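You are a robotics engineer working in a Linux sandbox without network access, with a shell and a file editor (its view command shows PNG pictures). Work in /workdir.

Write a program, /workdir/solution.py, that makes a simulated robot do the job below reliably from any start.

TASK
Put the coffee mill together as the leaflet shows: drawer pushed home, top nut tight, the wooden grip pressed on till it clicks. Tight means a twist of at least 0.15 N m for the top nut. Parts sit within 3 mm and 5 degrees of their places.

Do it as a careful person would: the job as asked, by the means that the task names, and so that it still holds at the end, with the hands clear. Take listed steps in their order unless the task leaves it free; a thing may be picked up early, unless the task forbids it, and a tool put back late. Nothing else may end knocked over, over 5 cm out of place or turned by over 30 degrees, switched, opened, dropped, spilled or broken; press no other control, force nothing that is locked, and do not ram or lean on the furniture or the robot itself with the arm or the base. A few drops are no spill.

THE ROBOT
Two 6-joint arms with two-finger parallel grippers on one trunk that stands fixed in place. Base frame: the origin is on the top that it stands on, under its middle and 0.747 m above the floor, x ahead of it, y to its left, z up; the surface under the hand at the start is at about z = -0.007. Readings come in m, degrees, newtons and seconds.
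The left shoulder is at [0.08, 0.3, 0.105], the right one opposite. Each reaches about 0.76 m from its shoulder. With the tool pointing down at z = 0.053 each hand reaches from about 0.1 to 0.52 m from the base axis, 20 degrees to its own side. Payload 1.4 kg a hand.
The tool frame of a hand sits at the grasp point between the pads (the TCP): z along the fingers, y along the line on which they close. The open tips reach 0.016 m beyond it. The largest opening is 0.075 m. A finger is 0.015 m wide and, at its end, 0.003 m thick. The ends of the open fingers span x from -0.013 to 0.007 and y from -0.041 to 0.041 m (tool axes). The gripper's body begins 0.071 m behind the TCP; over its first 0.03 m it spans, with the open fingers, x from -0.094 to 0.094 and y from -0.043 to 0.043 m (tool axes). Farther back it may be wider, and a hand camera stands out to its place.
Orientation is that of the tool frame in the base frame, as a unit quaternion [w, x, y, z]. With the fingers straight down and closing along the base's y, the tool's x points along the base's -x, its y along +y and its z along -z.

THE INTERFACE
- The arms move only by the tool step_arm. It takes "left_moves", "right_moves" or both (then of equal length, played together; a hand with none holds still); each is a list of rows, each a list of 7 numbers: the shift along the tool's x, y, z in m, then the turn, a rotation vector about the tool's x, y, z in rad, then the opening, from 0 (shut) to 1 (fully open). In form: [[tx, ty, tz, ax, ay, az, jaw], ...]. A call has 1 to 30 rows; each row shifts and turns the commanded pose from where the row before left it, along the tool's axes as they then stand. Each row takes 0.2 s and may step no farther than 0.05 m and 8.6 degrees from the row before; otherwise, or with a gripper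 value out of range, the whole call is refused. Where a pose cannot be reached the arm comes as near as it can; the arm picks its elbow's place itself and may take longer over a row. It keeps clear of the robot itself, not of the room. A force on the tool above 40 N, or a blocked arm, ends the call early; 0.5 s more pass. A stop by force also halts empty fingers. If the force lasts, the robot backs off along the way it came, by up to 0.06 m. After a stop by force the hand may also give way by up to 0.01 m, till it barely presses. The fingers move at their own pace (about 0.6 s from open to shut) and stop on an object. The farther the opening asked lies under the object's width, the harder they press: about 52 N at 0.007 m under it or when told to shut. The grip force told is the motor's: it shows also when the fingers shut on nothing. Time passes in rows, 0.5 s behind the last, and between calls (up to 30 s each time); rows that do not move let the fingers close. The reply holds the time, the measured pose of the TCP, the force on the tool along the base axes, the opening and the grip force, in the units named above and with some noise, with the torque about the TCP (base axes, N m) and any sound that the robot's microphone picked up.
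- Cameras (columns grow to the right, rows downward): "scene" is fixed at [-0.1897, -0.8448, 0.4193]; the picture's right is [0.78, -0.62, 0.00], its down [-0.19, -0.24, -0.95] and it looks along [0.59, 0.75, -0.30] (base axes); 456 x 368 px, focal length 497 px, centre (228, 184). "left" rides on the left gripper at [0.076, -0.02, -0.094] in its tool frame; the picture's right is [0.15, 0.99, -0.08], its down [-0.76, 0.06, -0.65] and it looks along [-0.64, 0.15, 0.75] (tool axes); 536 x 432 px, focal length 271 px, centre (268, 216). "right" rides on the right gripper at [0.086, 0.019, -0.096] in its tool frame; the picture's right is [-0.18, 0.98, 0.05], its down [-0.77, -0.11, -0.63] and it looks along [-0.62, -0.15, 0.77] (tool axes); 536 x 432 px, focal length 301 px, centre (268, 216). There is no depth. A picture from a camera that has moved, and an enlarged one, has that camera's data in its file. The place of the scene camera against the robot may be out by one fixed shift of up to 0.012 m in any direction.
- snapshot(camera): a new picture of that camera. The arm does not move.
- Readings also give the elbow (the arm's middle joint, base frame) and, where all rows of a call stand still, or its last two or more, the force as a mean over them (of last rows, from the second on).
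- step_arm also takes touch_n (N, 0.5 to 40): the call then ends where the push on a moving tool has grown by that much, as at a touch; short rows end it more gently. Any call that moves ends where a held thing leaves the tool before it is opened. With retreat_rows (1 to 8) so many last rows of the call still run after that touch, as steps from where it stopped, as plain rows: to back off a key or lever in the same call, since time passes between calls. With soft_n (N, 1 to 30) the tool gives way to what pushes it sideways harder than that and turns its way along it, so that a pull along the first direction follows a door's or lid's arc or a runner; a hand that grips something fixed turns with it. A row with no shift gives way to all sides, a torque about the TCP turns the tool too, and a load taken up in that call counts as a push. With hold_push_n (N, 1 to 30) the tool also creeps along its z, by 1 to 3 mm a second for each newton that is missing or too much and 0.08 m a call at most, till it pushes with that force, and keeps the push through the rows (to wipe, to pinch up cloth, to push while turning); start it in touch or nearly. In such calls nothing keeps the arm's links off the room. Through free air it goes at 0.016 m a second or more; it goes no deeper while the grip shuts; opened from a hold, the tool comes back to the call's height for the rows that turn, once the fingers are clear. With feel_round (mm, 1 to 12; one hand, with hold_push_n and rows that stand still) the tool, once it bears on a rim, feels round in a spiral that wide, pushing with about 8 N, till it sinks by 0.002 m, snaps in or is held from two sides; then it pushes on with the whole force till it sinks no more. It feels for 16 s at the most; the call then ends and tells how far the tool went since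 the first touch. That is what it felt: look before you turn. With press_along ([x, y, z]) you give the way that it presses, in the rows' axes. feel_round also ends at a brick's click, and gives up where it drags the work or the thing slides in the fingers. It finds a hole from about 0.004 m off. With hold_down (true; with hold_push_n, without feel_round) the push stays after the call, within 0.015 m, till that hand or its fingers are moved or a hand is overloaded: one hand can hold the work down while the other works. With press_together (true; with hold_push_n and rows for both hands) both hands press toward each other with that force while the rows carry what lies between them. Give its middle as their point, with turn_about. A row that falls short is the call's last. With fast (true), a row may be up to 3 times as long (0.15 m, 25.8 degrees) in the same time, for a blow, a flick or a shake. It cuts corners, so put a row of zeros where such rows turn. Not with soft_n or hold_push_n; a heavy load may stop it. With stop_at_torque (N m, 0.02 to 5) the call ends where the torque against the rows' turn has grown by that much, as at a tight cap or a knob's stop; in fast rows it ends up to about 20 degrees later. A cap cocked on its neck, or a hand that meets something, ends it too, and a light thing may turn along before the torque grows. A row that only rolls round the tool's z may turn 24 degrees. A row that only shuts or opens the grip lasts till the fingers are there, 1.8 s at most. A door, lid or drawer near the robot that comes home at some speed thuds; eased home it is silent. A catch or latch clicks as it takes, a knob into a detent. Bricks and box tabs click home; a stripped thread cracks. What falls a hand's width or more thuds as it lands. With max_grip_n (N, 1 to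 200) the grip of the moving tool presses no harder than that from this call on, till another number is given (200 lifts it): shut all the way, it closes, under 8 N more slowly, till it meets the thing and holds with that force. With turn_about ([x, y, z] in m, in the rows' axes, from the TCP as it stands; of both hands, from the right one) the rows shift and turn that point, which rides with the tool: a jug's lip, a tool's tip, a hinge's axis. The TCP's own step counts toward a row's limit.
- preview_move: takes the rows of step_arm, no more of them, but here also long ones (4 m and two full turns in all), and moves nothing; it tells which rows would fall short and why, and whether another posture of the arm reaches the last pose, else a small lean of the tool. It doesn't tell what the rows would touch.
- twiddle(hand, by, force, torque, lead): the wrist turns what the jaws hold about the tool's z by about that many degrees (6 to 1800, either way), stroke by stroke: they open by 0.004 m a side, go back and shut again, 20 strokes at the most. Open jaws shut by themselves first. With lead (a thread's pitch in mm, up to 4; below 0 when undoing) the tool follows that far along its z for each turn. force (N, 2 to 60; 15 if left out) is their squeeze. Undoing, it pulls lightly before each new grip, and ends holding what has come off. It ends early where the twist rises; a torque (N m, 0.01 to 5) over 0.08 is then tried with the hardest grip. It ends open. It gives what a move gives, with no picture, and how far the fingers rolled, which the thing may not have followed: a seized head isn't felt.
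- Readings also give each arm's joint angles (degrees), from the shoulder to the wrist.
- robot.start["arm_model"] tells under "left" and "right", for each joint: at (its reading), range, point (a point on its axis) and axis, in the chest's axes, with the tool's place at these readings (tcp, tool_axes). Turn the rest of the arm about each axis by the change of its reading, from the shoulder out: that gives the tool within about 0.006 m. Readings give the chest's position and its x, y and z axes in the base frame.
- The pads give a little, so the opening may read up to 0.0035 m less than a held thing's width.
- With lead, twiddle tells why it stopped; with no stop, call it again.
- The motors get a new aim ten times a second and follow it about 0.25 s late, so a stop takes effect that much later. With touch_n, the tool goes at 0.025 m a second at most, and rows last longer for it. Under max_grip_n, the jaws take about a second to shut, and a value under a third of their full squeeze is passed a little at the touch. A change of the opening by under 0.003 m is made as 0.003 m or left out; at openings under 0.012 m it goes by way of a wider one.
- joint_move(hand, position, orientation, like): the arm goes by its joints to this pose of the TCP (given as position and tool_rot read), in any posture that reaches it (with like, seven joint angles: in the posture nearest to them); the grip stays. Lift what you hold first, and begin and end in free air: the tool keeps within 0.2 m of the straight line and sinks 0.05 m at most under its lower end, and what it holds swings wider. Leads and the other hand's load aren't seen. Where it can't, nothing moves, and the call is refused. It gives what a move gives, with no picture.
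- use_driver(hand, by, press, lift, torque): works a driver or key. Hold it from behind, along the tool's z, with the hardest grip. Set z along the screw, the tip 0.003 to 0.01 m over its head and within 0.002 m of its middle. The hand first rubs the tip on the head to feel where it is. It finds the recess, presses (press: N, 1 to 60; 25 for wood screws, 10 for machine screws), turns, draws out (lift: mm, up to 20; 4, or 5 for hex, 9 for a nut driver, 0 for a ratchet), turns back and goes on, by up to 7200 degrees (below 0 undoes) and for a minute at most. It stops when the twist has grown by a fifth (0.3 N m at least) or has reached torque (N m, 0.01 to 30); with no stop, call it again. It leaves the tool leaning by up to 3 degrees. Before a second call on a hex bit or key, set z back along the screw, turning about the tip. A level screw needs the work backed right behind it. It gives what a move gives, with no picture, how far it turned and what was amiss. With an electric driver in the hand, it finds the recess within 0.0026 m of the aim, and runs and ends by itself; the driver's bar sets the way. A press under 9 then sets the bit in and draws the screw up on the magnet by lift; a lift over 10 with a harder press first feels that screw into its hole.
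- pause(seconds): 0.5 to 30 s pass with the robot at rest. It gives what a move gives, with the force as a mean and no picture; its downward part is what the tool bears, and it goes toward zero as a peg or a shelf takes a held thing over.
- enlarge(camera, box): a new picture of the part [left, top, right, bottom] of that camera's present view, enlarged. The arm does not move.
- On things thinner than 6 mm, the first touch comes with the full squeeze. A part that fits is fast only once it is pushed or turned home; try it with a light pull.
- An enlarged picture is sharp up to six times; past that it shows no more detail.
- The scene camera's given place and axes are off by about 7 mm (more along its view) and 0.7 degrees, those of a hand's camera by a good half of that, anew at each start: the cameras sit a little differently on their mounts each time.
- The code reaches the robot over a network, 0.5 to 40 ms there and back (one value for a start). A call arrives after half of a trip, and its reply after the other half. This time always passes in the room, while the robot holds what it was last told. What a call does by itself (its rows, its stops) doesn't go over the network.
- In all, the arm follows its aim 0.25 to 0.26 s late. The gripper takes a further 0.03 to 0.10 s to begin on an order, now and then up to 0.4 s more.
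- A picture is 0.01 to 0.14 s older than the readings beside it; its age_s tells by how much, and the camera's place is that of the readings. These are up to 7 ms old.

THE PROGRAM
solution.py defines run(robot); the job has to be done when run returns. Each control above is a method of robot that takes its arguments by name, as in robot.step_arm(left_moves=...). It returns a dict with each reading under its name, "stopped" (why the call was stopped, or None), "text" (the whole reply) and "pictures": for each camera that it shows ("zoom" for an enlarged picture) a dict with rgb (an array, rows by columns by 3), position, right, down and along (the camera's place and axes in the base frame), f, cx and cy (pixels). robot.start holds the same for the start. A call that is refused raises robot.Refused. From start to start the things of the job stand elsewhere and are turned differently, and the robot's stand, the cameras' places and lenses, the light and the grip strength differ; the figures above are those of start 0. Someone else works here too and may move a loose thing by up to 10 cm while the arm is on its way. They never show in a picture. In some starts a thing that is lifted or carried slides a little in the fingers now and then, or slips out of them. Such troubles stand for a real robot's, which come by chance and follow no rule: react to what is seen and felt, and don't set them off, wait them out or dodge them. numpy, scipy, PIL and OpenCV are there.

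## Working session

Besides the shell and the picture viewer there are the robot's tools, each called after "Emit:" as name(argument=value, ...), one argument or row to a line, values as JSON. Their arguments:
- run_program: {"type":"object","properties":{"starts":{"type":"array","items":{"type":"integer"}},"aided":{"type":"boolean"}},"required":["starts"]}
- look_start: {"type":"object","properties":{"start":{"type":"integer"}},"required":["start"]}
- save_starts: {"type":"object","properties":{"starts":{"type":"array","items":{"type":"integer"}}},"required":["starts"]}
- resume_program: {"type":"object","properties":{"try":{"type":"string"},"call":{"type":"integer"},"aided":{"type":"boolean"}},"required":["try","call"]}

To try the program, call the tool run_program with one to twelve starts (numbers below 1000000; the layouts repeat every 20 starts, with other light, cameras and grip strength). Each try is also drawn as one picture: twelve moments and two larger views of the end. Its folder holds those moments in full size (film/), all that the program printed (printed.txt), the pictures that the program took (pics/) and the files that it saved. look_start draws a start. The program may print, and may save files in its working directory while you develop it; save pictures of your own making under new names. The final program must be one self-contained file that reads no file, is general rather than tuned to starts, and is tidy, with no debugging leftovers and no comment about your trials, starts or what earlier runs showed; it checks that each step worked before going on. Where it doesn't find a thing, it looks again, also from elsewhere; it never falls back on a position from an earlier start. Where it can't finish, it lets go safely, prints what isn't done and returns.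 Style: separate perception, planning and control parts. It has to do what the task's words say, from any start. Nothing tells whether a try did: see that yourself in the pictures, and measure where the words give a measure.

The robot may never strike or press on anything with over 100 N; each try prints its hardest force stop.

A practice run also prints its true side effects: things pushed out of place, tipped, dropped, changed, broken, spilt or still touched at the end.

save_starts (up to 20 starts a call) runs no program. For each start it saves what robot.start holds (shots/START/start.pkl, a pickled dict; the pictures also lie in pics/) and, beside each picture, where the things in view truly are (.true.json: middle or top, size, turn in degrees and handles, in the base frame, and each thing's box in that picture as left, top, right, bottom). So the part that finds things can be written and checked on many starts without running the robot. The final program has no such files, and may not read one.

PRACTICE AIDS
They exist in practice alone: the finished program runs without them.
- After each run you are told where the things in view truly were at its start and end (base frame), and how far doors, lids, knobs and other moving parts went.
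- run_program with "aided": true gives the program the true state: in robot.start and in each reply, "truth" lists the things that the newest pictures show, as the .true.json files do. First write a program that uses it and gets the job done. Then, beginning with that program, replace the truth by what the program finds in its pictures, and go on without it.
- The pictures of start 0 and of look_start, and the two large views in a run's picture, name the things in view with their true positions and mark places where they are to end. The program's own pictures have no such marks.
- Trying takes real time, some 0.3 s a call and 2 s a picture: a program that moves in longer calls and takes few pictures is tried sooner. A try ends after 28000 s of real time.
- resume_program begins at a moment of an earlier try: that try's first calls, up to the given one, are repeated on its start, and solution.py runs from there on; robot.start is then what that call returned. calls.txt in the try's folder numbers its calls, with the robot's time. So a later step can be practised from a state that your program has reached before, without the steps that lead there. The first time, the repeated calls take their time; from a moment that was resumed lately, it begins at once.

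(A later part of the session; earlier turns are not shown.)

```bash
cd /workdir && ls -laS runs/081_start194 | head -6; du -sh runs/081_start194/*/ ; ls runs/081_start194 | sed 's/[0-9]\+/N/g' | sort | uniq -c; grep -n "pickle.dump\|open(" dev/harness.py | head
```

```text
total 1985608
-rw-r--r--   1 agent agent 67964844 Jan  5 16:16 vol_1441.pkl
-rw-r--r--   1 agent agent 67964843 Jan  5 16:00 vol_0830.pkl
-rw-r--r--   1 agent agent 67964842 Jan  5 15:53 vol_0586.pkl
-rw-r--r--   1 agent agent 67964842 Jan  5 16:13 vol_1318.pkl
-rw-r--r--   1 agent agent 67964841 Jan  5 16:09 vol_1194.pkl
2.2M	runs/081_start194/film/
209M	runs/081_start194/pics/
      1 calls.txt
     15 ck_N.pkl
     18 fN_N_drawer.jpg
      9 fN_N_drawer_mill.jpg
      3 fN_N_hopper.jpg
      4 fN_N_hopper_mill.jpg
     59 fN_N_lid.jpg
     15 fN_N_mill.jpg
      5 fN_N_nut.jpg
      8 fN_N_ring.jpg
      4 fN_N_ring_mill.jpg
      1 fN_N_shaft.jpg
      2 fN_N_shaft_holder.jpg
      5 fN_N_shaft_mill.jpg
      1 film
      1 film.png
      1 log.txt
      1 pics
      1 printed.txt
      1 solution.py
     35 vol_N.pkl
53:        job.volume=name; Pk(open('vol_%04d.pkl'%P.n,'wb')).dump((job,P.truth,{})); del job.volume; return
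55:    Pk(open('ck_%04d.pkl'%P.n,'wb')).dump((job,P.truth,{k:v for k,v in P.start.items()}))
63:    P=Proxy(robot,resume[1] if resume else 0); LOG=open('log.txt','w')
67:        job,P.truth,P.start=Un(open(glob.glob('/workdir/runs/%03d*/ck_%04d.pkl'%resume if isinstance(resume[0],int) else '/workdir/runs/%s/ck_%04d.pkl'%resume)[0],'rb')).load()
```

```bash
cd /workdir && find runs -maxdepth 2 \( -name 'vol_*.pkl' -o -name 'ck_*.pkl' \) -path 'runs/0[0-7]*' -delete; df -h . | tail -1; du -sh runs
```

```text
/dev/vda        252G   24G   58G  29% /
21G	runs
```

Emit:
run_program(
  starts=[203,204,205,206,207],
)

```text
start 203: the program ran to its end; ended at 3572 s after 2162 calls; force stops 0; side effects: none; picture: runs/085_start203/film.png
truly, at the start (base frame, m): mill body middle [0.396, 0.009, 0.045], turned -122.0 degrees; mill drawer middle [0.409, 0.199, 0.011], turned -109.0 degrees; burr shaft middle [0.416, -0.127, 0.07], turned -121.0 degrees; ring burr middle [0.238, -0.173, 0.003], turned -74.0 degrees; copper hopper middle [0.24, 0.298, 0.024], turned -49.0 degrees; hopper lid middle [0.311, -0.119, 0.004], turned -61.0 degrees; thrust collar middle [0.241, -0.014, -0.002], turned -68.0 degrees; crank middle [0.331, -0.317, 0.007], turned -80.0 degrees; top nut middle [0.4, -0.249, 0.002], turned -21.0 degrees; crank grip middle [0.356, -0.211, 0.005], turned -1.0 degrees; tube cap middle [0.434, 0.398, 0.001], turned -106.0 degrees; tube cap middle [0.365, 0.416, 0.001], turned -57.0 degrees; burr holder middle [0.416, -0.127, 0.005], turned -75.0 degrees; tube cap middle [0.347, 0.475, 0.001], turned -62.0 degrees; tube cap middle [0.241, 0.414, 0.001], turned -123.0 degrees; tube cap middle [0.397, 0.509, 0.001], turned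 -91.0 degrees
truly, at the end (base frame, m): mill body middle [0.304, -0.005, 0.045], turned -121.0 degrees; copper hopper middle [0.303, -0.004, 0.115], turned 171.0 degrees; hopper lid middle [0.303, -0.004, 0.151], turned 70.0 degrees; thrust collar middle [0.303, -0.003, 0.168], turned 141.0 degrees; crank middle [0.288, 0.035, 0.187], turned 111.0 degrees; top nut middle [0.302, -0.003, 0.194], turned 64.0 degrees; crank grip middle [0.357, -0.303, 0.005], turned -6.0 degrees; tube cap middle [0.241, 0.414, 0.001], turned -123.0 degrees; tube cap middle [0.365, 0.416, 0.001], turned -57.0 degrees; tube cap middle [0.347, 0.475, 0.001], turned -62.0 degrees; tube cap middle [0.245, 0.498, 0.001], turned -148.0 degrees; tube cap middle [0.397, 0.509, 0.001], turned -91.0 degrees; burr holder middle [0.419, -0.125, 0.005], turned -75.0 degrees; scrap tray middle [0.371, -0.621, 0.012], turned -117.0 degrees
To put the drawer in: an arm was stopped in row 8 (left hand): the held thing left the tool; the commanded pose is now the measured one.
To put the hopper on: an arm was stopped in row 10 (left hand): the held thing left the tool; the commanded pose is now the measured one.
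To tighten the nut: the crank isn't where it was.
To tighten the nut: can't find the crank.
To put the grip on: neither arm can get at it.
To put the grip on: neither arm can get at it.
To put the grip on: neither arm can get at it.
To put the grip on: neither arm can get at it.
To put the grip on: neither arm can get at it.
To put the grip on: neither arm can get at it.
To put the grip on: neither arm can get at it.
To put the grip on: neither arm can get at it.
To put the grip on: neither arm can get at it.
Giving up: it didn't work in 9 attempts.
Not done: put the grip on; press the grip till it clicks; point the crank as drawn; check that the drawer is home.

start 204: the program ran to its end; ended at 1389 s after 941 calls; force stops 0; side effects: none; picture: runs/085_start204/film.png
truly, at the start (base frame, m): mill body middle [0.225, -0.097, 0.044], turned 3.0 degrees; mill drawer middle [0.262, 0.084, 0.009], turned -67.0 degrees; burr shaft middle [0.418, -0.194, 0.068], turned -130.0 degrees; ring burr middle [0.281, -0.294, 0.002], turned -36.0 degrees; copper hopper middle [0.389, 0.242, 0.022], turned 164.0 degrees; hopper lid middle [0.424, 0.004, 0.003], turned -70.0 degrees; thrust collar middle [0.408, -0.27, -0.003], turned -62.0 degrees; crank middle [0.464, -0.414, 0.006], turned 3.0 degrees; top nut middle [0.341, -0.266, 0.001], turned 165.0 degrees; crank grip middle [0.337, -0.183, 0.004], turned -108.0 degrees; tube cap middle [0.485, 0.323, 0.0], turned -87.0 degrees; burr holder middle [0.418, -0.194, 0.004], turned -82.0 degrees; tube cap middle [0.415, 0.401, 0.0], turned -107.0 degrees; tube cap middle [0.305, 0.366, 0.0], turned -141.0 degrees; tube cap middle [0.549, 0.326, 0.0], turned -119.0 degrees; tube cap middle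 [0.395, 0.463, 0.0], turned -110.0 degrees
truly, at the end (base frame, m): mill body middle [0.271, -0.03, 0.044], turned -59.0 degrees; mill drawer middle [0.259, -0.037, 0.021], turned -60.0 degrees; copper hopper middle [0.27, -0.031, 0.113], turned -150.0 degrees; hopper lid middle [0.271, -0.031, 0.149], turned -85.0 degrees; thrust collar middle [0.271, -0.031, 0.166], turned -33.0 degrees; crank middle [0.292, -0.066, 0.185], turned -59.0 degrees; top nut middle [0.271, -0.032, 0.192], turned -162.0 degrees; crank grip middle [0.313, -0.102, 0.197], turned -56.0 degrees; tube cap middle [0.305, 0.366, 0.0], turned -141.0 degrees; tube cap middle [0.415, 0.401, 0.0], turned -107.0 degrees; burr holder middle [0.418, -0.195, 0.004], turned -82.0 degrees; tube cap middle [0.485, 0.323, 0.0], turned -87.0 degrees; tube cap middle [0.498, 0.462, 0.0], turned -118.0 degrees; tube cap middle [0.549, 0.326, 0.0], turned -119.0 degrees; dose stand middle [0.415, 0.629, 0.011], turned -96.0 degrees; scrap tray middle [0.324, -0.664, 0.01], turned -56.0 degrees
To put the grip on: the grip has shifted.
The mill is put together.

start 205: the program ran to its end; ended at 1328 s after 950 calls; force stops 0; side effects: none; picture: runs/085_start205/film.png
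truly, at the start (base frame, m): mill body middle [0.332, -0.029, 0.042], turned 118.0 degrees; mill drawer middle [0.267, 0.219, 0.008], turned 64.0 degrees; burr shaft middle [0.472, -0.112, 0.065], turned 34.0 degrees; ring burr middle [0.262, -0.254, 0.002], turned 35.0 degrees; copper hopper middle [0.274, 0.364, 0.021], turned 57.0 degrees; hopper lid middle [0.373, 0.163, 0.002], turned -96.0 degrees; thrust collar middle [0.48, -0.226, -0.003], turned 108.0 degrees; crank middle [0.358, -0.287, 0.005], turned -13.0 degrees; crank grip middle [0.461, -0.006, 0.003], turned -1.0 degrees; tube cap middle [0.445, 0.424, 0.0], turned -88.0 degrees; tube cap middle [0.377, 0.434, 0.0], turned -79.0 degrees; burr holder middle [0.472, -0.112, 0.003], turned -104.0 degrees; tube cap middle [0.305, 0.485, 0.0], turned -105.0 degrees; scrap tray middle [0.388, -0.529, 0.008], turned -72.0 degrees; tube cap middle [0.384, 0.534, 0.0], turned -80.0 degrees; tube cap middle [0.484, 0.551, 0.0], turned -117.0 degrees
truly, at the end (base frame, m): mill body middle [0.306, -0.014, 0.042], turned -120.0 degrees; mill drawer middle [0.295, -0.007, 0.02], turned -120.0 degrees; copper hopper middle [0.306, -0.014, 0.109], turned -32.0 degrees; hopper lid middle [0.306, -0.014, 0.144], turned -33.0 degrees; thrust collar middle [0.306, -0.014, 0.159], turned 90.0 degrees; crank middle [0.286, -0.048, 0.178], turned -120.0 degrees; top nut middle [0.306, -0.014, 0.185], turned 30.0 degrees; crank grip middle [0.267, -0.083, 0.19], turned -119.0 degrees; tube cap middle [0.377, 0.434, 0.0], turned -79.0 degrees; tube cap middle [0.445, 0.424, 0.0], turned -88.0 degrees; scrap tray middle [0.388, -0.529, 0.008], turned -72.0 degrees; burr holder middle [0.475, -0.111, 0.003],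 turned -104.0 degrees
To put the crank on: an arm was stopped in row 5 (right hand): the held thing left the tool; the commanded pose is now the measured one.
The mill is put together.

start 206: the program ran to its end; ended at 1738 s after 1079 calls; force stops 0; side effects: none; picture: runs/085_start206/film.png
truly, at the start (base frame, m): mill body middle [0.405, -0.061, 0.05], turned 104.0 degrees; mill drawer middle [0.291, 0.072, 0.016], turned 104.0 degrees; burr shaft middle [0.437, -0.176, 0.074], turned -90.0 degrees; ring burr middle [0.29, -0.121, 0.009], turned 105.0 degrees; copper hopper middle [0.425, 0.227, 0.029], turned 52.0 degrees; hopper lid middle [0.427, 0.08, 0.01], turned -22.0 degrees; thrust collar middle [0.228, -0.128, 0.004], turned -95.0 degrees; crank middle [0.354, -0.302, 0.013], turned -141.0 degrees; top nut middle [0.199, -0.227, 0.008], turned 174.0 degrees; crank grip middle [0.128, -0.162, 0.011], turned -174.0 degrees; tube cap middle [0.397, 0.321, 0.007], turned -55.0 degrees; tube cap middle [0.301, 0.371, 0.007], turned -130.0 degrees; burr holder middle [0.437, -0.176, 0.011], turned -82.0 degrees; tube cap middle [0.394, 0.44, 0.007], turned -88.0 degrees; tube cap middle [0.329, 0.438, 0.007], turned -88.0 degrees; tube cap middle [0.469, 0.464, 0.007], turned -58.0 degrees
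truly, at the end (base frame, m): mill body middle [0.274, 0.012, 0.05], turned 179.0 degrees; mill drawer middle [0.275, 0.026, 0.028], turned 179.0 degrees; copper hopper middle [0.275, 0.013, 0.119], turned 31.0 degrees; hopper lid middle [0.275, 0.013, 0.154], turned 42.0 degrees; thrust collar middle [0.275, 0.013, 0.171], turned -31.0 degrees; crank middle [0.234, 0.014, 0.19], turned 179.0 degrees; top nut middle [0.274, 0.013, 0.197], turned 166.0 degrees; crank grip middle [0.193, 0.014, 0.202], turned -13.0 degrees; tube cap middle [0.301, 0.371, 0.007], turned -130.0 degrees; tube cap middle [0.217, 0.402, 0.007], turned -45.0 degrees; tube cap middle [0.397, 0.321, 0.007], turned -55.0 degrees; tube cap middle [0.255, 0.461, 0.007], turned -105.0 degrees; tube cap middle [0.394, 0.44, 0.007], turned -88.0 degrees; burr holder middle [0.439, -0.176, 0.011], turned -82.0 degrees; tube cap middle [0.469, 0.464, 0.007], turned -58.0 degrees; scrap tray middle [0.45, -0.607, 0.016], turned -108.0 degrees
To put the drawer in: the lid isn't where it was.
To put the drawer in: the mill isn't where it was.
To check that the drawer is home: the drawer isn't where it was.
The mill is put together.

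start 207: the program ran to its end; ended at 1570 s after 1099 calls; force stops 0; side effects: none; picture: runs/085_start207/film.png
truly, at the start (base frame, m): mill body middle [0.307, 0.004, 0.048], turned 113.0 degrees; mill drawer middle [0.207, 0.168, 0.014], turned -102.0 degrees; burr shaft middle [0.488, -0.168, 0.072], turned 68.0 degrees; ring burr middle [0.389, 0.221, 0.007], turned 63.0 degrees; copper hopper middle [0.287, 0.345, 0.027], turned 92.0 degrees; hopper lid middle [0.521, 0.355, 0.008], turned -163.0 degrees; thrust collar middle [0.592, -0.248, 0.002], turned -60.0 degrees; crank middle [0.457, -0.307, 0.011], turned -160.0 degrees; top nut middle [0.412, 0.038, 0.006], turned 18.0 degrees; crank grip middle [0.319, -0.124, 0.009], turned 2.0 degrees; tube cap middle [0.376, 0.406, 0.006], turned -44.0 degrees; tube cap middle [0.446, 0.432, 0.006], turned -79.0 degrees; burr holder middle [0.488, -0.168, 0.009], turned -103.0 degrees; tube cap middle [0.303, 0.44, 0.006], turned -87.0 degrees; tube cap middle [0.517, 0.468, 0.006], turned -81.0 degrees; tube cap middle [0.465, 0.562, 0.006], turned -98.0 degrees
truly, at the end (base frame, m): mill body middle [0.292, 0.009, 0.048], turned -61.0 degrees; mill drawer middle [0.28, 0.002, 0.026], turned -61.0 degrees; copper hopper middle [0.291, 0.008, 0.115], turned 58.0 degrees; hopper lid middle [0.291, 0.008, 0.151], turned 123.0 degrees; thrust collar middle [0.291, 0.008, 0.167], turned -28.0 degrees; crank middle [0.309, -0.026, 0.185], turned -61.0 degrees; top nut middle [0.29, 0.008, 0.192], turned 24.0 degrees; crank grip middle [0.329, -0.062, 0.198], turned 66.0 degrees; tube cap middle [0.303, 0.44, 0.006], turned -87.0 degrees; tube cap middle [0.376, 0.406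, 0.006], turned -44.0 degrees; tube cap middle [0.446, 0.432, 0.006], turned -79.0 degrees; tube cap middle [0.517, 0.468, 0.006], turned -81.0 degrees; burr holder middle [0.49, -0.169, 0.009], turned -102.0 degrees; tube cap middle [0.465, 0.562, 0.006], turned -98.0 degrees; scrap tray middle [0.48, -0.596, 0.015], turned -54.0 degrees
To put the drawer in: the drawer is stuck.
To put the crank on: an arm was stopped in row 10 (right hand): the held thing left the tool; the commanded pose is now the measured one.
The mill is put together.
```

View /workdir/runs/085_start203/film.png

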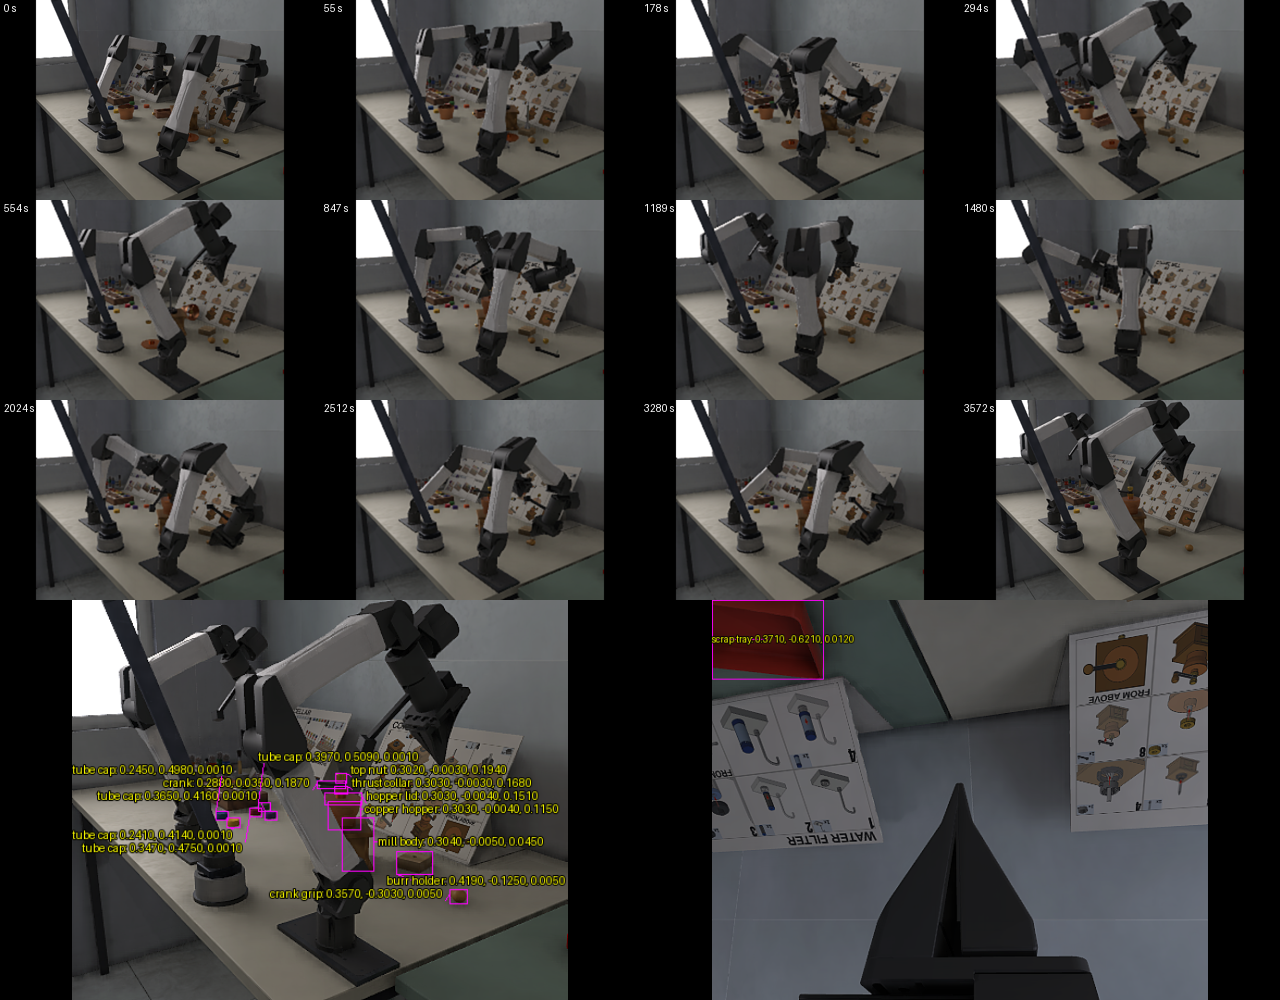

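```bash
cd /workdir && cat src/70_job.py
```

```text
# ---------------------------------------------------------------------------
# The job
# ---------------------------------------------------------------------------

ATTEMPTS = 9
EASY_ENOUGH = 4.0  # a transfer that costs more is worth setting the part down somewhere better first
AWKWARD_CLAMP = 2.3  # if squeezing the grip on costs more, the crank is turned elsewhere first
CRANK_AS_DRAWN = 0.0  # the leaflet shows it pointing to the right, seen from the drawer
DRAWER_ENTRY = [(100.5, 3.3), (96, 3.3), (94, 0), (91, 1)]  # out and up (mm): against the lintel, onto the sill, in
DRAWER_BALANCE = 38.5  # mm; a drawer that is let go farther out tips down
YAW_SEARCH = {"ring": 4 * DEG, "crank": 12 * DEG}  # how far to turn a keyed part that doesn't drop in
LET_GO = {name: (2.6, 6.5) for name in SEATED} | {  # from how high (mm) a part may sink home: at first, and at last
    "ring": (5, 6), "nut": (2, 2.5)}
SNUG, TIGHT = 0.13, 0.37  # N m
TIGHT_ENOUGH = 0.26  # N m; where the fingers slip on the nut, stroke after stroke, before it feels tight
LIGHT_SQUEEZE = 15  # N
HUB_TOP = (0, 0, 11.2)  # mm, on the crank
NUT_WIDTH, NUT_TRAVEL, NUT_DROP = 23 * MM, 7 * MM, 0.27 * MM  # the drop is that of one stroke


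class Assembly(Handler):
    """The leaflet's steps. Each one raises Trouble unless it has seen or felt that it worked."""

    def steps(self):
        mounting = {name: (f"put the {name} on", self.mount, name) for name in SEATED}
        return [("put the drawer in", self.insert_drawer), ("push the drawer home", self.push_drawer),
                *list(mounting.values())[:-1], ("tighten the nut", self.tighten_nut), mounting["grip"],
                ("press the grip till it clicks", self.press_grip),
                ("point the crank as drawn", self.point_crank, CRANK_AS_DRAWN),
                ("check that the drawer is home", self.push_drawer)]

    def attempt(self, title, step, *arguments):
        self.doubted.clear()
        for count in range(ATTEMPTS):
            dbg_mark(self, title)  #DBG
            try:
                self.planner.whim = 0.5 * max(count - 1, 0)
                if count:
                    self.recover()
                if count in (3, 6):
                    self.put_down()
                if self.scene.lost:
                    self.find_lost()
                if count in (3, 6):
                    self.review()
                return step(*arguments)
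            except Trouble as trouble:
                print(f"To {title}: {trouble}.")
                dbg("TROUBLE", trouble)  #DBG
        raise Trouble(f"it didn't work in {ATTEMPTS} attempts")

    def put_down(self):
        """Sets down whatever is held, if there is a place for it."""
        site = aligned(settled(self.parts["mill"]), UP)
        for name in self.held_parts():
            with contextlib.suppress(Trouble):
                move = self.planner.mill_move(site) if name == "mill" else self.planner.aside(name, site)
                self.carry(name, planned(move))

    def finish(self):
        """Takes both hands away, empty."""
        with contextlib.suppress(Trouble):
            self.recover()
        self.put_down()
        for arm in self.arms * 2:
            with contextlib.suppress(Trouble):
                self.park(arm)

    # Making room

    def make_room(self):
        """Brings the mill to where both arms can work on it, and moves the parts that are in the way there."""
        fixed = {"holder", "shaft"}
        for _ in range(10):
            site, in_way = self.planner.site(fixed)
            to_move = self.held_parts() + in_way + ["mill"] * (not np.allclose(site, self.parts["mill"].pose))
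            if not in_way and to_move in ([], ["drawer"]):
                return
            name = to_move[0]
            if name == "mill":
                self.carry(name, planned(self.planner.mill_move(site)))
            elif move := self.planner.aside(name, site):
                self.carry(name, move)
            else:
                fixed.add(name)

    def plan_fitting(self, name):
        """The transfer to a part's place; if that is awkward, the part is first set down where it is easier."""
        if name in PASSED and (handover := self.planner.handover(name)):
            self.hand_over(name, handover)
        for _ in range(3):
            transfer = self.planner.fitting(name)
            if transfer and (transfer.cost < EASY_ENOUGH or len(self.scene.group(name)) > 1):
                return transfer
            move = self.planner.aside(name, self.parts["mill"].pose)
            if move is None or transfer and transfer.cost < move.cost:
                return planned(transfer)
            self.carry(name, move)
        return planned(self.planner.fitting(name))

    # The drawer

    def drawer_out(self):
        return drawer_out(self.parts["mill"], self.parts["drawer"].pose)

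    def front(self):
        return self.parts["mill"].point([(x, -56, z) for x in (-45, 0, 45) for z in (15, 60)])

    def insert_drawer(self):
        rig, mill, drawer = self.rig, self.parts["mill"], self.parts["drawer"]
        if drawer in self.scene.stack:
            return
        if self.scene.stack == [mill]:
            self.make_room()
        transfer = self.plan_fitting("drawer")
        arm = transfer.arm
        self.fetch("drawer", transfer, self.front())
        self.sight(arm, mill.corners())
        rig.slide(arm, drawer_pose(mill, 108, 3) @ inverse(arm.hold))
        for entry in [[(104, 3.5)]] + [DRAWER_ENTRY] * 4:
            self.sight(arm, self.front())
            dbg("out", self.drawer_out(), dbg_true("drawer"))  #DBG
            if self.drawer_out() < DRAWER_LENGTH - 2:
                break
            for out, up in entry:
                self.bring(arm, drawer_pose(mill, out, up), (0, DRAWER_LENGTH, 16), spread(1, 0.7, 1, 1),
                           tries=12 if out > 100 else 2)
        for out in (70, 34, 30):
            rig.slide(arm, drawer_pose(mill, out, 1.5) @ inverse(arm.hold), 4 * MM)
            self.sight(arm, self.front())
            dbg("out", self.drawer_out(), out, dbg_true("drawer"))  #DBG
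            if self.drawer_out() > out + 10:
                raise Trouble("the drawer is stuck")
            if self.drawer_out() < DRAWER_BALANCE:
                break
        self.release(arm)
        self.scene.stack.append(drawer)

    def push_drawer(self):
        mill, drawer = self.parts["mill"], self.parts["drawer"]
        self.insert_drawer()
        for force in (1.5, 3, 5, None):
            push = planned(self.planner.push())
            arm, helper = push.arm, self.planner.other(push.arm)
            self.rig.withdraw(arm)
            self.watch(arm, push.stations, self.front())
            self.inspect(helper, "drawer")
            dbg("out", self.drawer_out(), dbg_true("drawer"))  #DBG
            if self.drawer_out() < 1.2:
                return
            if force is None:
                raise Trouble("the drawer doesn't go home")
            self.enter(arm, push.stations, push.width)
            self.inspect(arm, "drawer")
            raised = misplacement("drawer", self.parts)[1] / MM
            way = drawer_pose(mill, [self.drawer_out() + 8, 0, -2], [raised, 0, 0]) @ push.grasp
            self.rig.slide(arm, way[0])
            self.rig.trim(arm, way[0], way[0, :3, 3], spread(1.2, 2, 2, 2))
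            self.rig.slide(arm, way[1], 3 * MM)
            arm.force = force * mill.pose[:3, 1]
            self.rig.slide(arm, way[2], 1 * MM)
            self.rig.relax(arm)
            drawer.pose = drawer_pose(mill, 0)

    # The parts on the shaft

    def inspect(self, arm, name):
        """Refines the pose of a part on the mill."""
        fit = refit_mounted(self.scene, name, self.views(arm, self.parts[name].corners(1.3)))
        if fit is None:
            raise self.scene.lose(name)
        check_mill(self.scene, fit)

    def mount(self, name):
        body, mill = self.parts[name], self.parts["mill"]
        if body in self.scene.stack:
            return
        if name == "crank":
            self.find_flats()
        if name == "grip":
            self.find_crank()
        transfer = self.plan_fitting(name)
        arm, yaw = transfer.arm, yaw_on(mill, transfer.stations[-1])
        self.fetch(name, transfer, self.around_gate(name))
        for station in transfer.stations[1:-1]:
            self.rig.slide(arm, station @ inverse(arm.hold))
        self.seat(arm, name, yaw)
        self.release(arm)
        self.inspect(arm, name)
        dbg("placed", name, np.array(misplacement(name, self.parts)) / [MM, MM, DEG], dbg_true(name))  #DBG
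        if not in_place(name, self.parts):
            raise Trouble(f"the {name} doesn't sit right")
        self.scene.stack.append(body)

    def around_gate(self, name):
        _, target, point = GATES[name]
        point, reach = ((0, 0, SEAT_TOP + 15), 0.04) if target == "mill" else (point, 0.02)
        return self.parts[target].point(point) + box_corners((-reach, reach), (-reach, reach), (-0.02, 0.005))

    def seat(self, arm, name, yaw):
        """Lowers the held part till it is seen to rest in its place."""
        for count, offset in enumerate((0, 0, 1, -1, 2, -2) if name in YAW_SEARCH else (0, 0, 0, 0)):
            turned = yaw + offset * YAW_SEARCH.get(name, 0)
            if self.over_gate(name) > -5 * MM:
                self.thread(arm, name, turned)
            else:
                higher = lifted(place_for(name, self.parts, turned), misplacement(name, self.parts)[1] + 3 * MM)
                self.rig.slide(arm, higher @ inverse(arm.hold), 3 * MM)
                self.bring(arm, higher, (0, 0, GATES[name][0]), spread(0.6, 1.5, 0.8, 1.5))
            if self.over_gate(name) < -2 * MM:
                if not self.sink(arm, name, turned):
                    self.jiggle(arm, name, turned)
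                    self.sink(arm, name, turned)
            self.sight(arm, self.around_gate(name))
            self.rig.relax(arm)
            dbg("seat", name, np.array(misplacement(name, self.parts)) / [MM, MM, DEG], dbg_true(name))  #DBG
            if misplacement(name, self.parts)[1] < np.interp(count, (0, 2), LET_GO[name]) * MM:
                return
        raise Trouble(f"the {name} doesn't go down")

    def over_gate(self, name):
        return (self.parts[name].pose - gate_for(name, self.parts, 0))[2, 3]

    def thread(self, arm, name, yaw):
        """Lines the held part up just over its gate, and swings it through with the shoulder alone."""
        body, mouth = arm.load, (0, 0, GATES[name][0])
        for height in (34 * MM, 7 * MM) if name == "shaft" and self.over_gate(name) > 0.03 else (7 * MM,):
            self.sight(arm, self.around_gate(name))
            pose = lifted(gate_for(name, self.parts, yaw), height)
            if norm(pose[:3, 3] - body.pose[:3, 3]) > 6 * MM:
                self.rig.slide(arm, pose @ inverse(arm.hold))
            self.bring(arm, pose, mouth, spread(1.5, 2.5, 1, 1))
        self.sight(arm, self.around_gate(name))
        arc = arm.slopes(body.point(mouth))[:3, 1]
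        pose = shift(arc / arc[2] * 2.5 * MM) @ gate_for(name, self.parts, yaw)
        self.bring(arm, pose, mouth, spread(0.45, 1.5, 0.8, 1), on_arc=True)
        self.rig.drive({arm: np.linspace(arm.q, arm.q - SHOULDER * (self.over_gate(name) + 6 * MM) / arc[2], 5)[1:]})
        dbg("gate", (body.pose - gate_for(name, self.parts, yaw))[:3, 3] / MM, dbg_true(name))  #DBG

    def sink(self, arm, name, yaw):
        """Slides the held part down for as long as it goes, and leaves it lightly pressed; tells whether it is down."""
        place = place_for(name, self.parts, yaw)
        while True:
            before = misplacement(name, self.parts)[1]
            height = max(before - 16 * MM, -5 * MM)
            self.rig.slide(arm, lifted(place, height) @ inverse(arm.hold), 3 * MM)
            dbg("down", (arm.load.pose - place)[:3, 3] / MM)  #DBG
            after = misplacement(name, self.parts)[1]
            if height < -4 * MM or before - after < 9 * MM:
                return after < LET_GO[name][0] * MM

    def jiggle(self, arm, name, yaw):
        """Rubs the held part round in small circles on whatever it has caught on."""
        self.rig.relax(arm)
        dbg("TEXT", "jiggle")  #DBG
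        place = lifted(place_for(name, self.parts, yaw), misplacement(name, self.parts)[1] - 4 * MM)
        angles = np.linspace(0, 6 * np.pi, 25)
        sizes = np.interp(angles, np.array([0, 3, 5, 6]) * np.pi, [0.3, 1, 1, 0])
        poses = (shift(apply(turn(2, angles), [3.5 * MM, 0, 0]) * sizes[:, None]) @ place
                 @ turn(2, 2 * YAW_SEARCH.get(name, 0) * np.sin(angles / 3)))
        path = arm.joints_at(poses @ inverse(arm.hold))
        self.rig.drive({arm: np.vstack([arm.q, path[joint_room(path) > 0]])})

    def find_flats(self):
        """Finds how the hexagon at the top of the shaft is turned."""
        points = self.parts["shaft"].point(box_corners((-12, 12), (-12, 12), (112, 142)))
        if not refit_flats(self.scene, self.close_up(points, 0.17, 30 * DEG)):
            raise self.scene.lose("mill")
        dbg("flats", yaw_on(self.parts["mill"], self.parts["shaft"].pose) / DEG % 60, dbg_true("shaft"))  #DBG

    # The nut and the grip

    def find_crank(self):
        if not refit_crank(self.scene, self.close_up(all_round(self.parts["crank"]), 0.24, 35 * DEG)):
            raise self.scene.lose("crank")
        dbg("crank", yaw_on(self.parts["mill"], self.parts["crank"].pose) / DEG, dbg_true("crank"))  #DBG

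    def reach_nut(self, work):
        self.enter(work.arm, work.way, opening_for(NUT_WIDTH))
        self.inspect(work.arm, "nut")
        self.rig.slide(work.arm, work.tools(self.parts["nut"], 0))

    def grip_nut(self, arm, tool, squeeze):
        self.rig.trim(arm, tool, apply(tool, PAD), spread(1.2, 1.2, 1.5, 3), tries=6)
        self.rig.set_gap(arm, 0, squeeze)
        if abs(arm.gap - NUT_WIDTH * self.parts["nut"].scale) > 2.5 * MM:
            raise Trouble("the fingers missed the nut")

    def tighten_nut(self):
        """One hand stands in the crank's way; the other turns the nut, stroke by stroke, till its twist is high."""
        self.mount("nut")
        self.find_crank()
        rig, nut, work = self.rig, self.parts["nut"], planned(self.planner.nut_work())
        arm, helper = work.arm, self.planner.other(work.arm)
        self.enter(helper, work.post)
        rig.slide(helper, work.post[1])
        self.reach_nut(work)
        friction, twists = self.stroke(work, 0), [0] * 6
        while min(twists[-2:]) < TIGHT and min(twists[-3:]) < TIGHT_ENOUGH:
            if len(twists) > 50:
                raise Trouble("the nut doesn't get tight")
            firm = twists[-1] > SNUG or misplacement("nut", self.parts)[1] < 1.2 * MM - NUT_TRAVEL
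            twists.append(self.stroke(work, FULL_SQUEEZE if firm else LIGHT_SQUEEZE, friction))
            if twists[-1] < TIGHT_ENOUGH:
                nut.pose = lifted(nut.pose, -NUT_DROP)
            if len(twists) == 8:
                refit_crank(self.scene, self.views(arm, all_round(self.parts["crank"])))
            if len(twists) % 4 == 0 or firm:
                refit_mounted(self.scene, "nut", self.views(arm, nut.corners(1.6)))
            dbg("stroke", len(twists) - 6, twists[-1], np.array(misplacement("nut", self.parts)) / [MM, MM, DEG], dbg_true("nut"), friction)  #DBG
        for name in SPINDLE[:-1]:
            self.parts[name].pose = place_for(name, self.parts, yaw_on(self.parts["mill"], self.parts[name].pose))
        nut.pose = lifted(nut.pose, -NUT_TRAVEL)
        self.find_crank()
        self.inspect(arm, "nut")
        dbg("placed", "nut", np.array(misplacement("nut", self.parts)) / [MM, MM, DEG], dbg_true("nut"))  #DBG
        dbg("TEXT", "nutgap %.1f" % ((nut.pose[2, 3] - self.parts["crank"].point(HUB_TOP)[2]) / MM))  #DBG
        if nut.pose[2, 3] > self.parts["crank"].point(HUB_TOP)[2] + 2 * MM:
            raise Trouble("the nut is stuck before it is down")

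    def stroke(self, work, squeeze, friction=0.0):
        """Turns the hand back, grips the nut, turns it and lets go; returns the twist beyond the wrist's friction.

        A light grip slips before the mill is dragged round, and with no grip it is the friction itself that is felt.
        """
        rig, arm, helper, nut = self.rig, work.arm, self.planner.other(work.arm), self.parts["nut"]
        tools = work.tools(nut, STROKE)
        path = arm.joints_at(tools)
        rig.drive({arm: path[norm(path - arm.q, axis=1).argmin()::-1]})
        if squeeze:
            self.grip_nut(arm, tools[0], squeeze)
        twists = []
        with contextlib.suppress(Slip):
            for leg in np.linspace(path[:-1], path[1:], 4, axis=1) if squeeze == FULL_SQUEEZE else [path]:
                rig.drive({arm: np.vstack([leg[1:], leg[[-1, -1, -1]]]), helper: helper.joints_at(work.post[[1, 1]])})
                twists.append(rig.twist(arm) - friction)
                if squeeze == FULL_SQUEEZE: dbg("hard", len(twists), twists[-1], rig.twist(helper), arm.gap / MM, dbg_true("nut"), dbg_true("crank"))  #DBG
                if twists[-1] > TIGHT:
                    break
                helper.force = max(twists[-1], 0) / POST_RADIUS * apply(turn(2, work.azimuth), [0, 1, 0])
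                arm.force = -helper.force  # between them the hands bear the twist, so that the mill isn't shoved
        rig.relax(arm, helper)
        rig.set_gap(arm, opening_for(NUT_WIDTH))
        return max(twists, default=1.5 * SNUG)

    def press_grip(self):
        """Squeezes the grip and the crank's end together between the fingers, so that the mill bears nothing."""
        self.mount("grip")
        if getattr(self.planner.clamp(), "cost", np.inf) > AWKWARD_CLAMP:
            self.point_crank(yaw_on(self.parts["mill"], self.parts["crank"].pose) - 60 * DEG)
        rig, clamp = self.rig, planned(self.planner.clamp())
        arm, crank = clamp.arm, self.parts["crank"]
        rig.withdraw(arm)
        self.watch(arm, clamp.stations, self.parts["grip"].corners())
        self.enter(arm, clamp.stations, FULL_GAP)
        self.inspect(arm, "grip")
        tool = crank.pose @ clamp.grasp
        rig.slide(arm, tool)
        rig.trim(arm, tool, apply(tool, PAD), spread(1.2, 1.2, 2, 2))
        clicks = rig.clicks
        for squeeze in (10, 25, 45, FULL_SQUEEZE):
            rig.set_gap(arm, 0, squeeze)
            dbg("squeeze", squeeze, arm.gap / MM / crank.scale, rig.clicks)  #DBG
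            if rig.clicks > clicks:
                break
        home = rig.clicks > clicks or 41.5 * MM < arm.gap / crank.scale < 43 * MM
        rig.set_gap(arm, FULL_GAP)
        rig.withdraw(arm)
        self.inspect(arm, "grip")
        if not home or not in_place("grip", self.parts):
            raise Trouble("the grip didn't click home")

    def point_crank(self, yaw):
        """Turns the spindle on by its tight nut till the crank has this yaw against the mill, and centres it."""
        rig, (mill, crank, nut) = self.rig, (self.parts[name] for name in ("mill", "crank", "nut"))
        work = planned(cheapest(self.planner.nut_turns()))
        arm, points, angle = work.arm, np.vstack([all_round(crank), mill.corners()]), 0
        self.watch(arm, np.concatenate([work.way, work.tools(nut, np.r_[STROKE, 0])]), points, 35 * DEG)
        self.reach_nut(work)
        for leeway in (1, 1, 1, 1, 1, 1.3, 1.6, 2, 2):
            if not refit_finished(self.scene, self.views(arm, points)):
                raise Trouble("the crank is out of sight")
            to_go = (yaw_on(mill, crank.pose) - yaw + 10 * DEG) % (2 * np.pi) - 10 * DEG
            inward = (mill.pose[:3, 3] - nut.middle()) * [1, 1, 0]
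            dbg("point", to_go / DEG, -inward @ mill.pose[:3, :2] / MM, dbg_true("crank"), dbg_true("nut"))  #DBG
            if abs(to_go) < leeway * 0.8 * DEG and norm(inward) < leeway * 1.5 * MM:
                return
            last, angle = angle, min(to_go, np.ptp(STROKE))
            rig.swivel(arm, nut.middle(), (last + angle) / 2)
            self.grip_nut(arm, work.tools(nut, angle / 2), LIGHT_SQUEEZE)
            goal = shift(inward) @ rig.swivel(arm, nut.middle(), -angle)
            rig.trim(arm, goal, nut.middle(), spread(0.7, 2, 3, 0.4), tries=8)
            rig.relax(arm)
            rig.set_gap(arm, opening_for(NUT_WIDTH))
            for name in ("crank", "grip"):
                self.parts[name].pose = about(nut.middle(), turn(2, -angle)) @ self.parts[name].pose
        raise Trouble("the crank doesn't follow the nut")


def planned(plan):
    if plan is None:
        raise Trouble("neither arm can get at it")
    return plan


def run(robot):
    job = Assembly(robot)
    to_do = job.steps()
    try:
        job.survey()
        while to_do:
            job.attempt(*to_do[0])
            del to_do[0]
    except (Trouble, robot.Refused) as trouble:
        print(f"Giving up: {trouble}.")
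    if job.scene.room is not None:
        job.finish()
    print("Not done: " + "; ".join(step[0] for step in to_do) + "." if to_do else "The mill is put together.")
```

```bash
cd /workdir; ls runs/085_start203; ls -a runs/085_start203; sed -n '1,5p' runs/085_start203/calls.txt | cut -c1-300; ls runs/085_start203/pics | wc -l; ls dev tmp | head -150
```

```text
calls.txt
film
film.png
pics
printed.txt
solution.py
.
..
calls.txt
film
film.png
pics
printed.txt
solution.py
1 0.2 s snapshot
2 0.2 s snapshot
3 1.4 s step_arm
4 2.1 s joint_move
5 2.9 s joint_move
1710
dev:
__pycache__
aid.py
ba0.py
draw.py
ex1.py
ex2.py
ex3.py
ex4.py
ex5.py
ex6.py
harness.py
kin.py
ld.py
lib.py
logs.py
sub.py
t.py
x1.py

tmp:
a.py
a1.py
a2.py
a3.py
a4.py
a5.py
a6.py
b.py
ba_005_start2.pkl
ba_005_start6.pkl
c.py
cal_009_start1.pkl
cal_009_start13.pkl
cal_009_start16.pkl
cal_009_start6.pkl
cal_009_start8.pkl
cal_009_start9.pkl
col0.pkl
col10.pkl
d.py
d0.py
d1.py
d2.py
d3.py
d4.py
d5.py
d6.py
d7.py
dims.py
dl.py
dr.py
dropstat.py
e.py
e1.py
e10.py
e11.py
e12.py
e13.py
e14.py
e2.py
e3.py
e4.py
e5.py
e6.py
e7.py
e8.py
e9.py
exp2.py
exp4.py
f.py
fallback_040.py
fk.py
fr.py
fr2.py
fr3.py
g.py
g1.pkl
g1.py
gaps.py
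h.py
h0.txt
h1.py
h1.txt
h2.py
h3.py
h4.py
h5.py
h6.py
h7.py
k1.py
k2.py
k3.py
k4.py
k5.py
k6.py
lay.py
lf.py
lf2.py
lf3.py
lib18.py
m.png
m2.png
meet.npy
mk.py
mont.py
n1.py
n2.py
n3.py
o0
o1
old_job.py
ortho.py
ov.py
p1.py
p2.py
p3.py
p4.py
p5.py
plot.py
q1.py
ref0.pkl
ref1.pkl
ringstat.py
s1.py
s2.py
s3.py
s4.py
s5.py
s6.py
s7.py
s8.py
sc_0.pkl
sc_1.pkl
sc_10.pkl
sc_11.pkl
sc_12.pkl
sc_13.pkl
sc_14.pkl
sc_15.pkl
sc_16.pkl
sc_17.pkl
sc_18.pkl
sc_19.pkl
sc_2.pkl
sc_3.pkl
sc_4.pkl
sc_5.pkl
sc_6.pkl
sc_7.pkl
```

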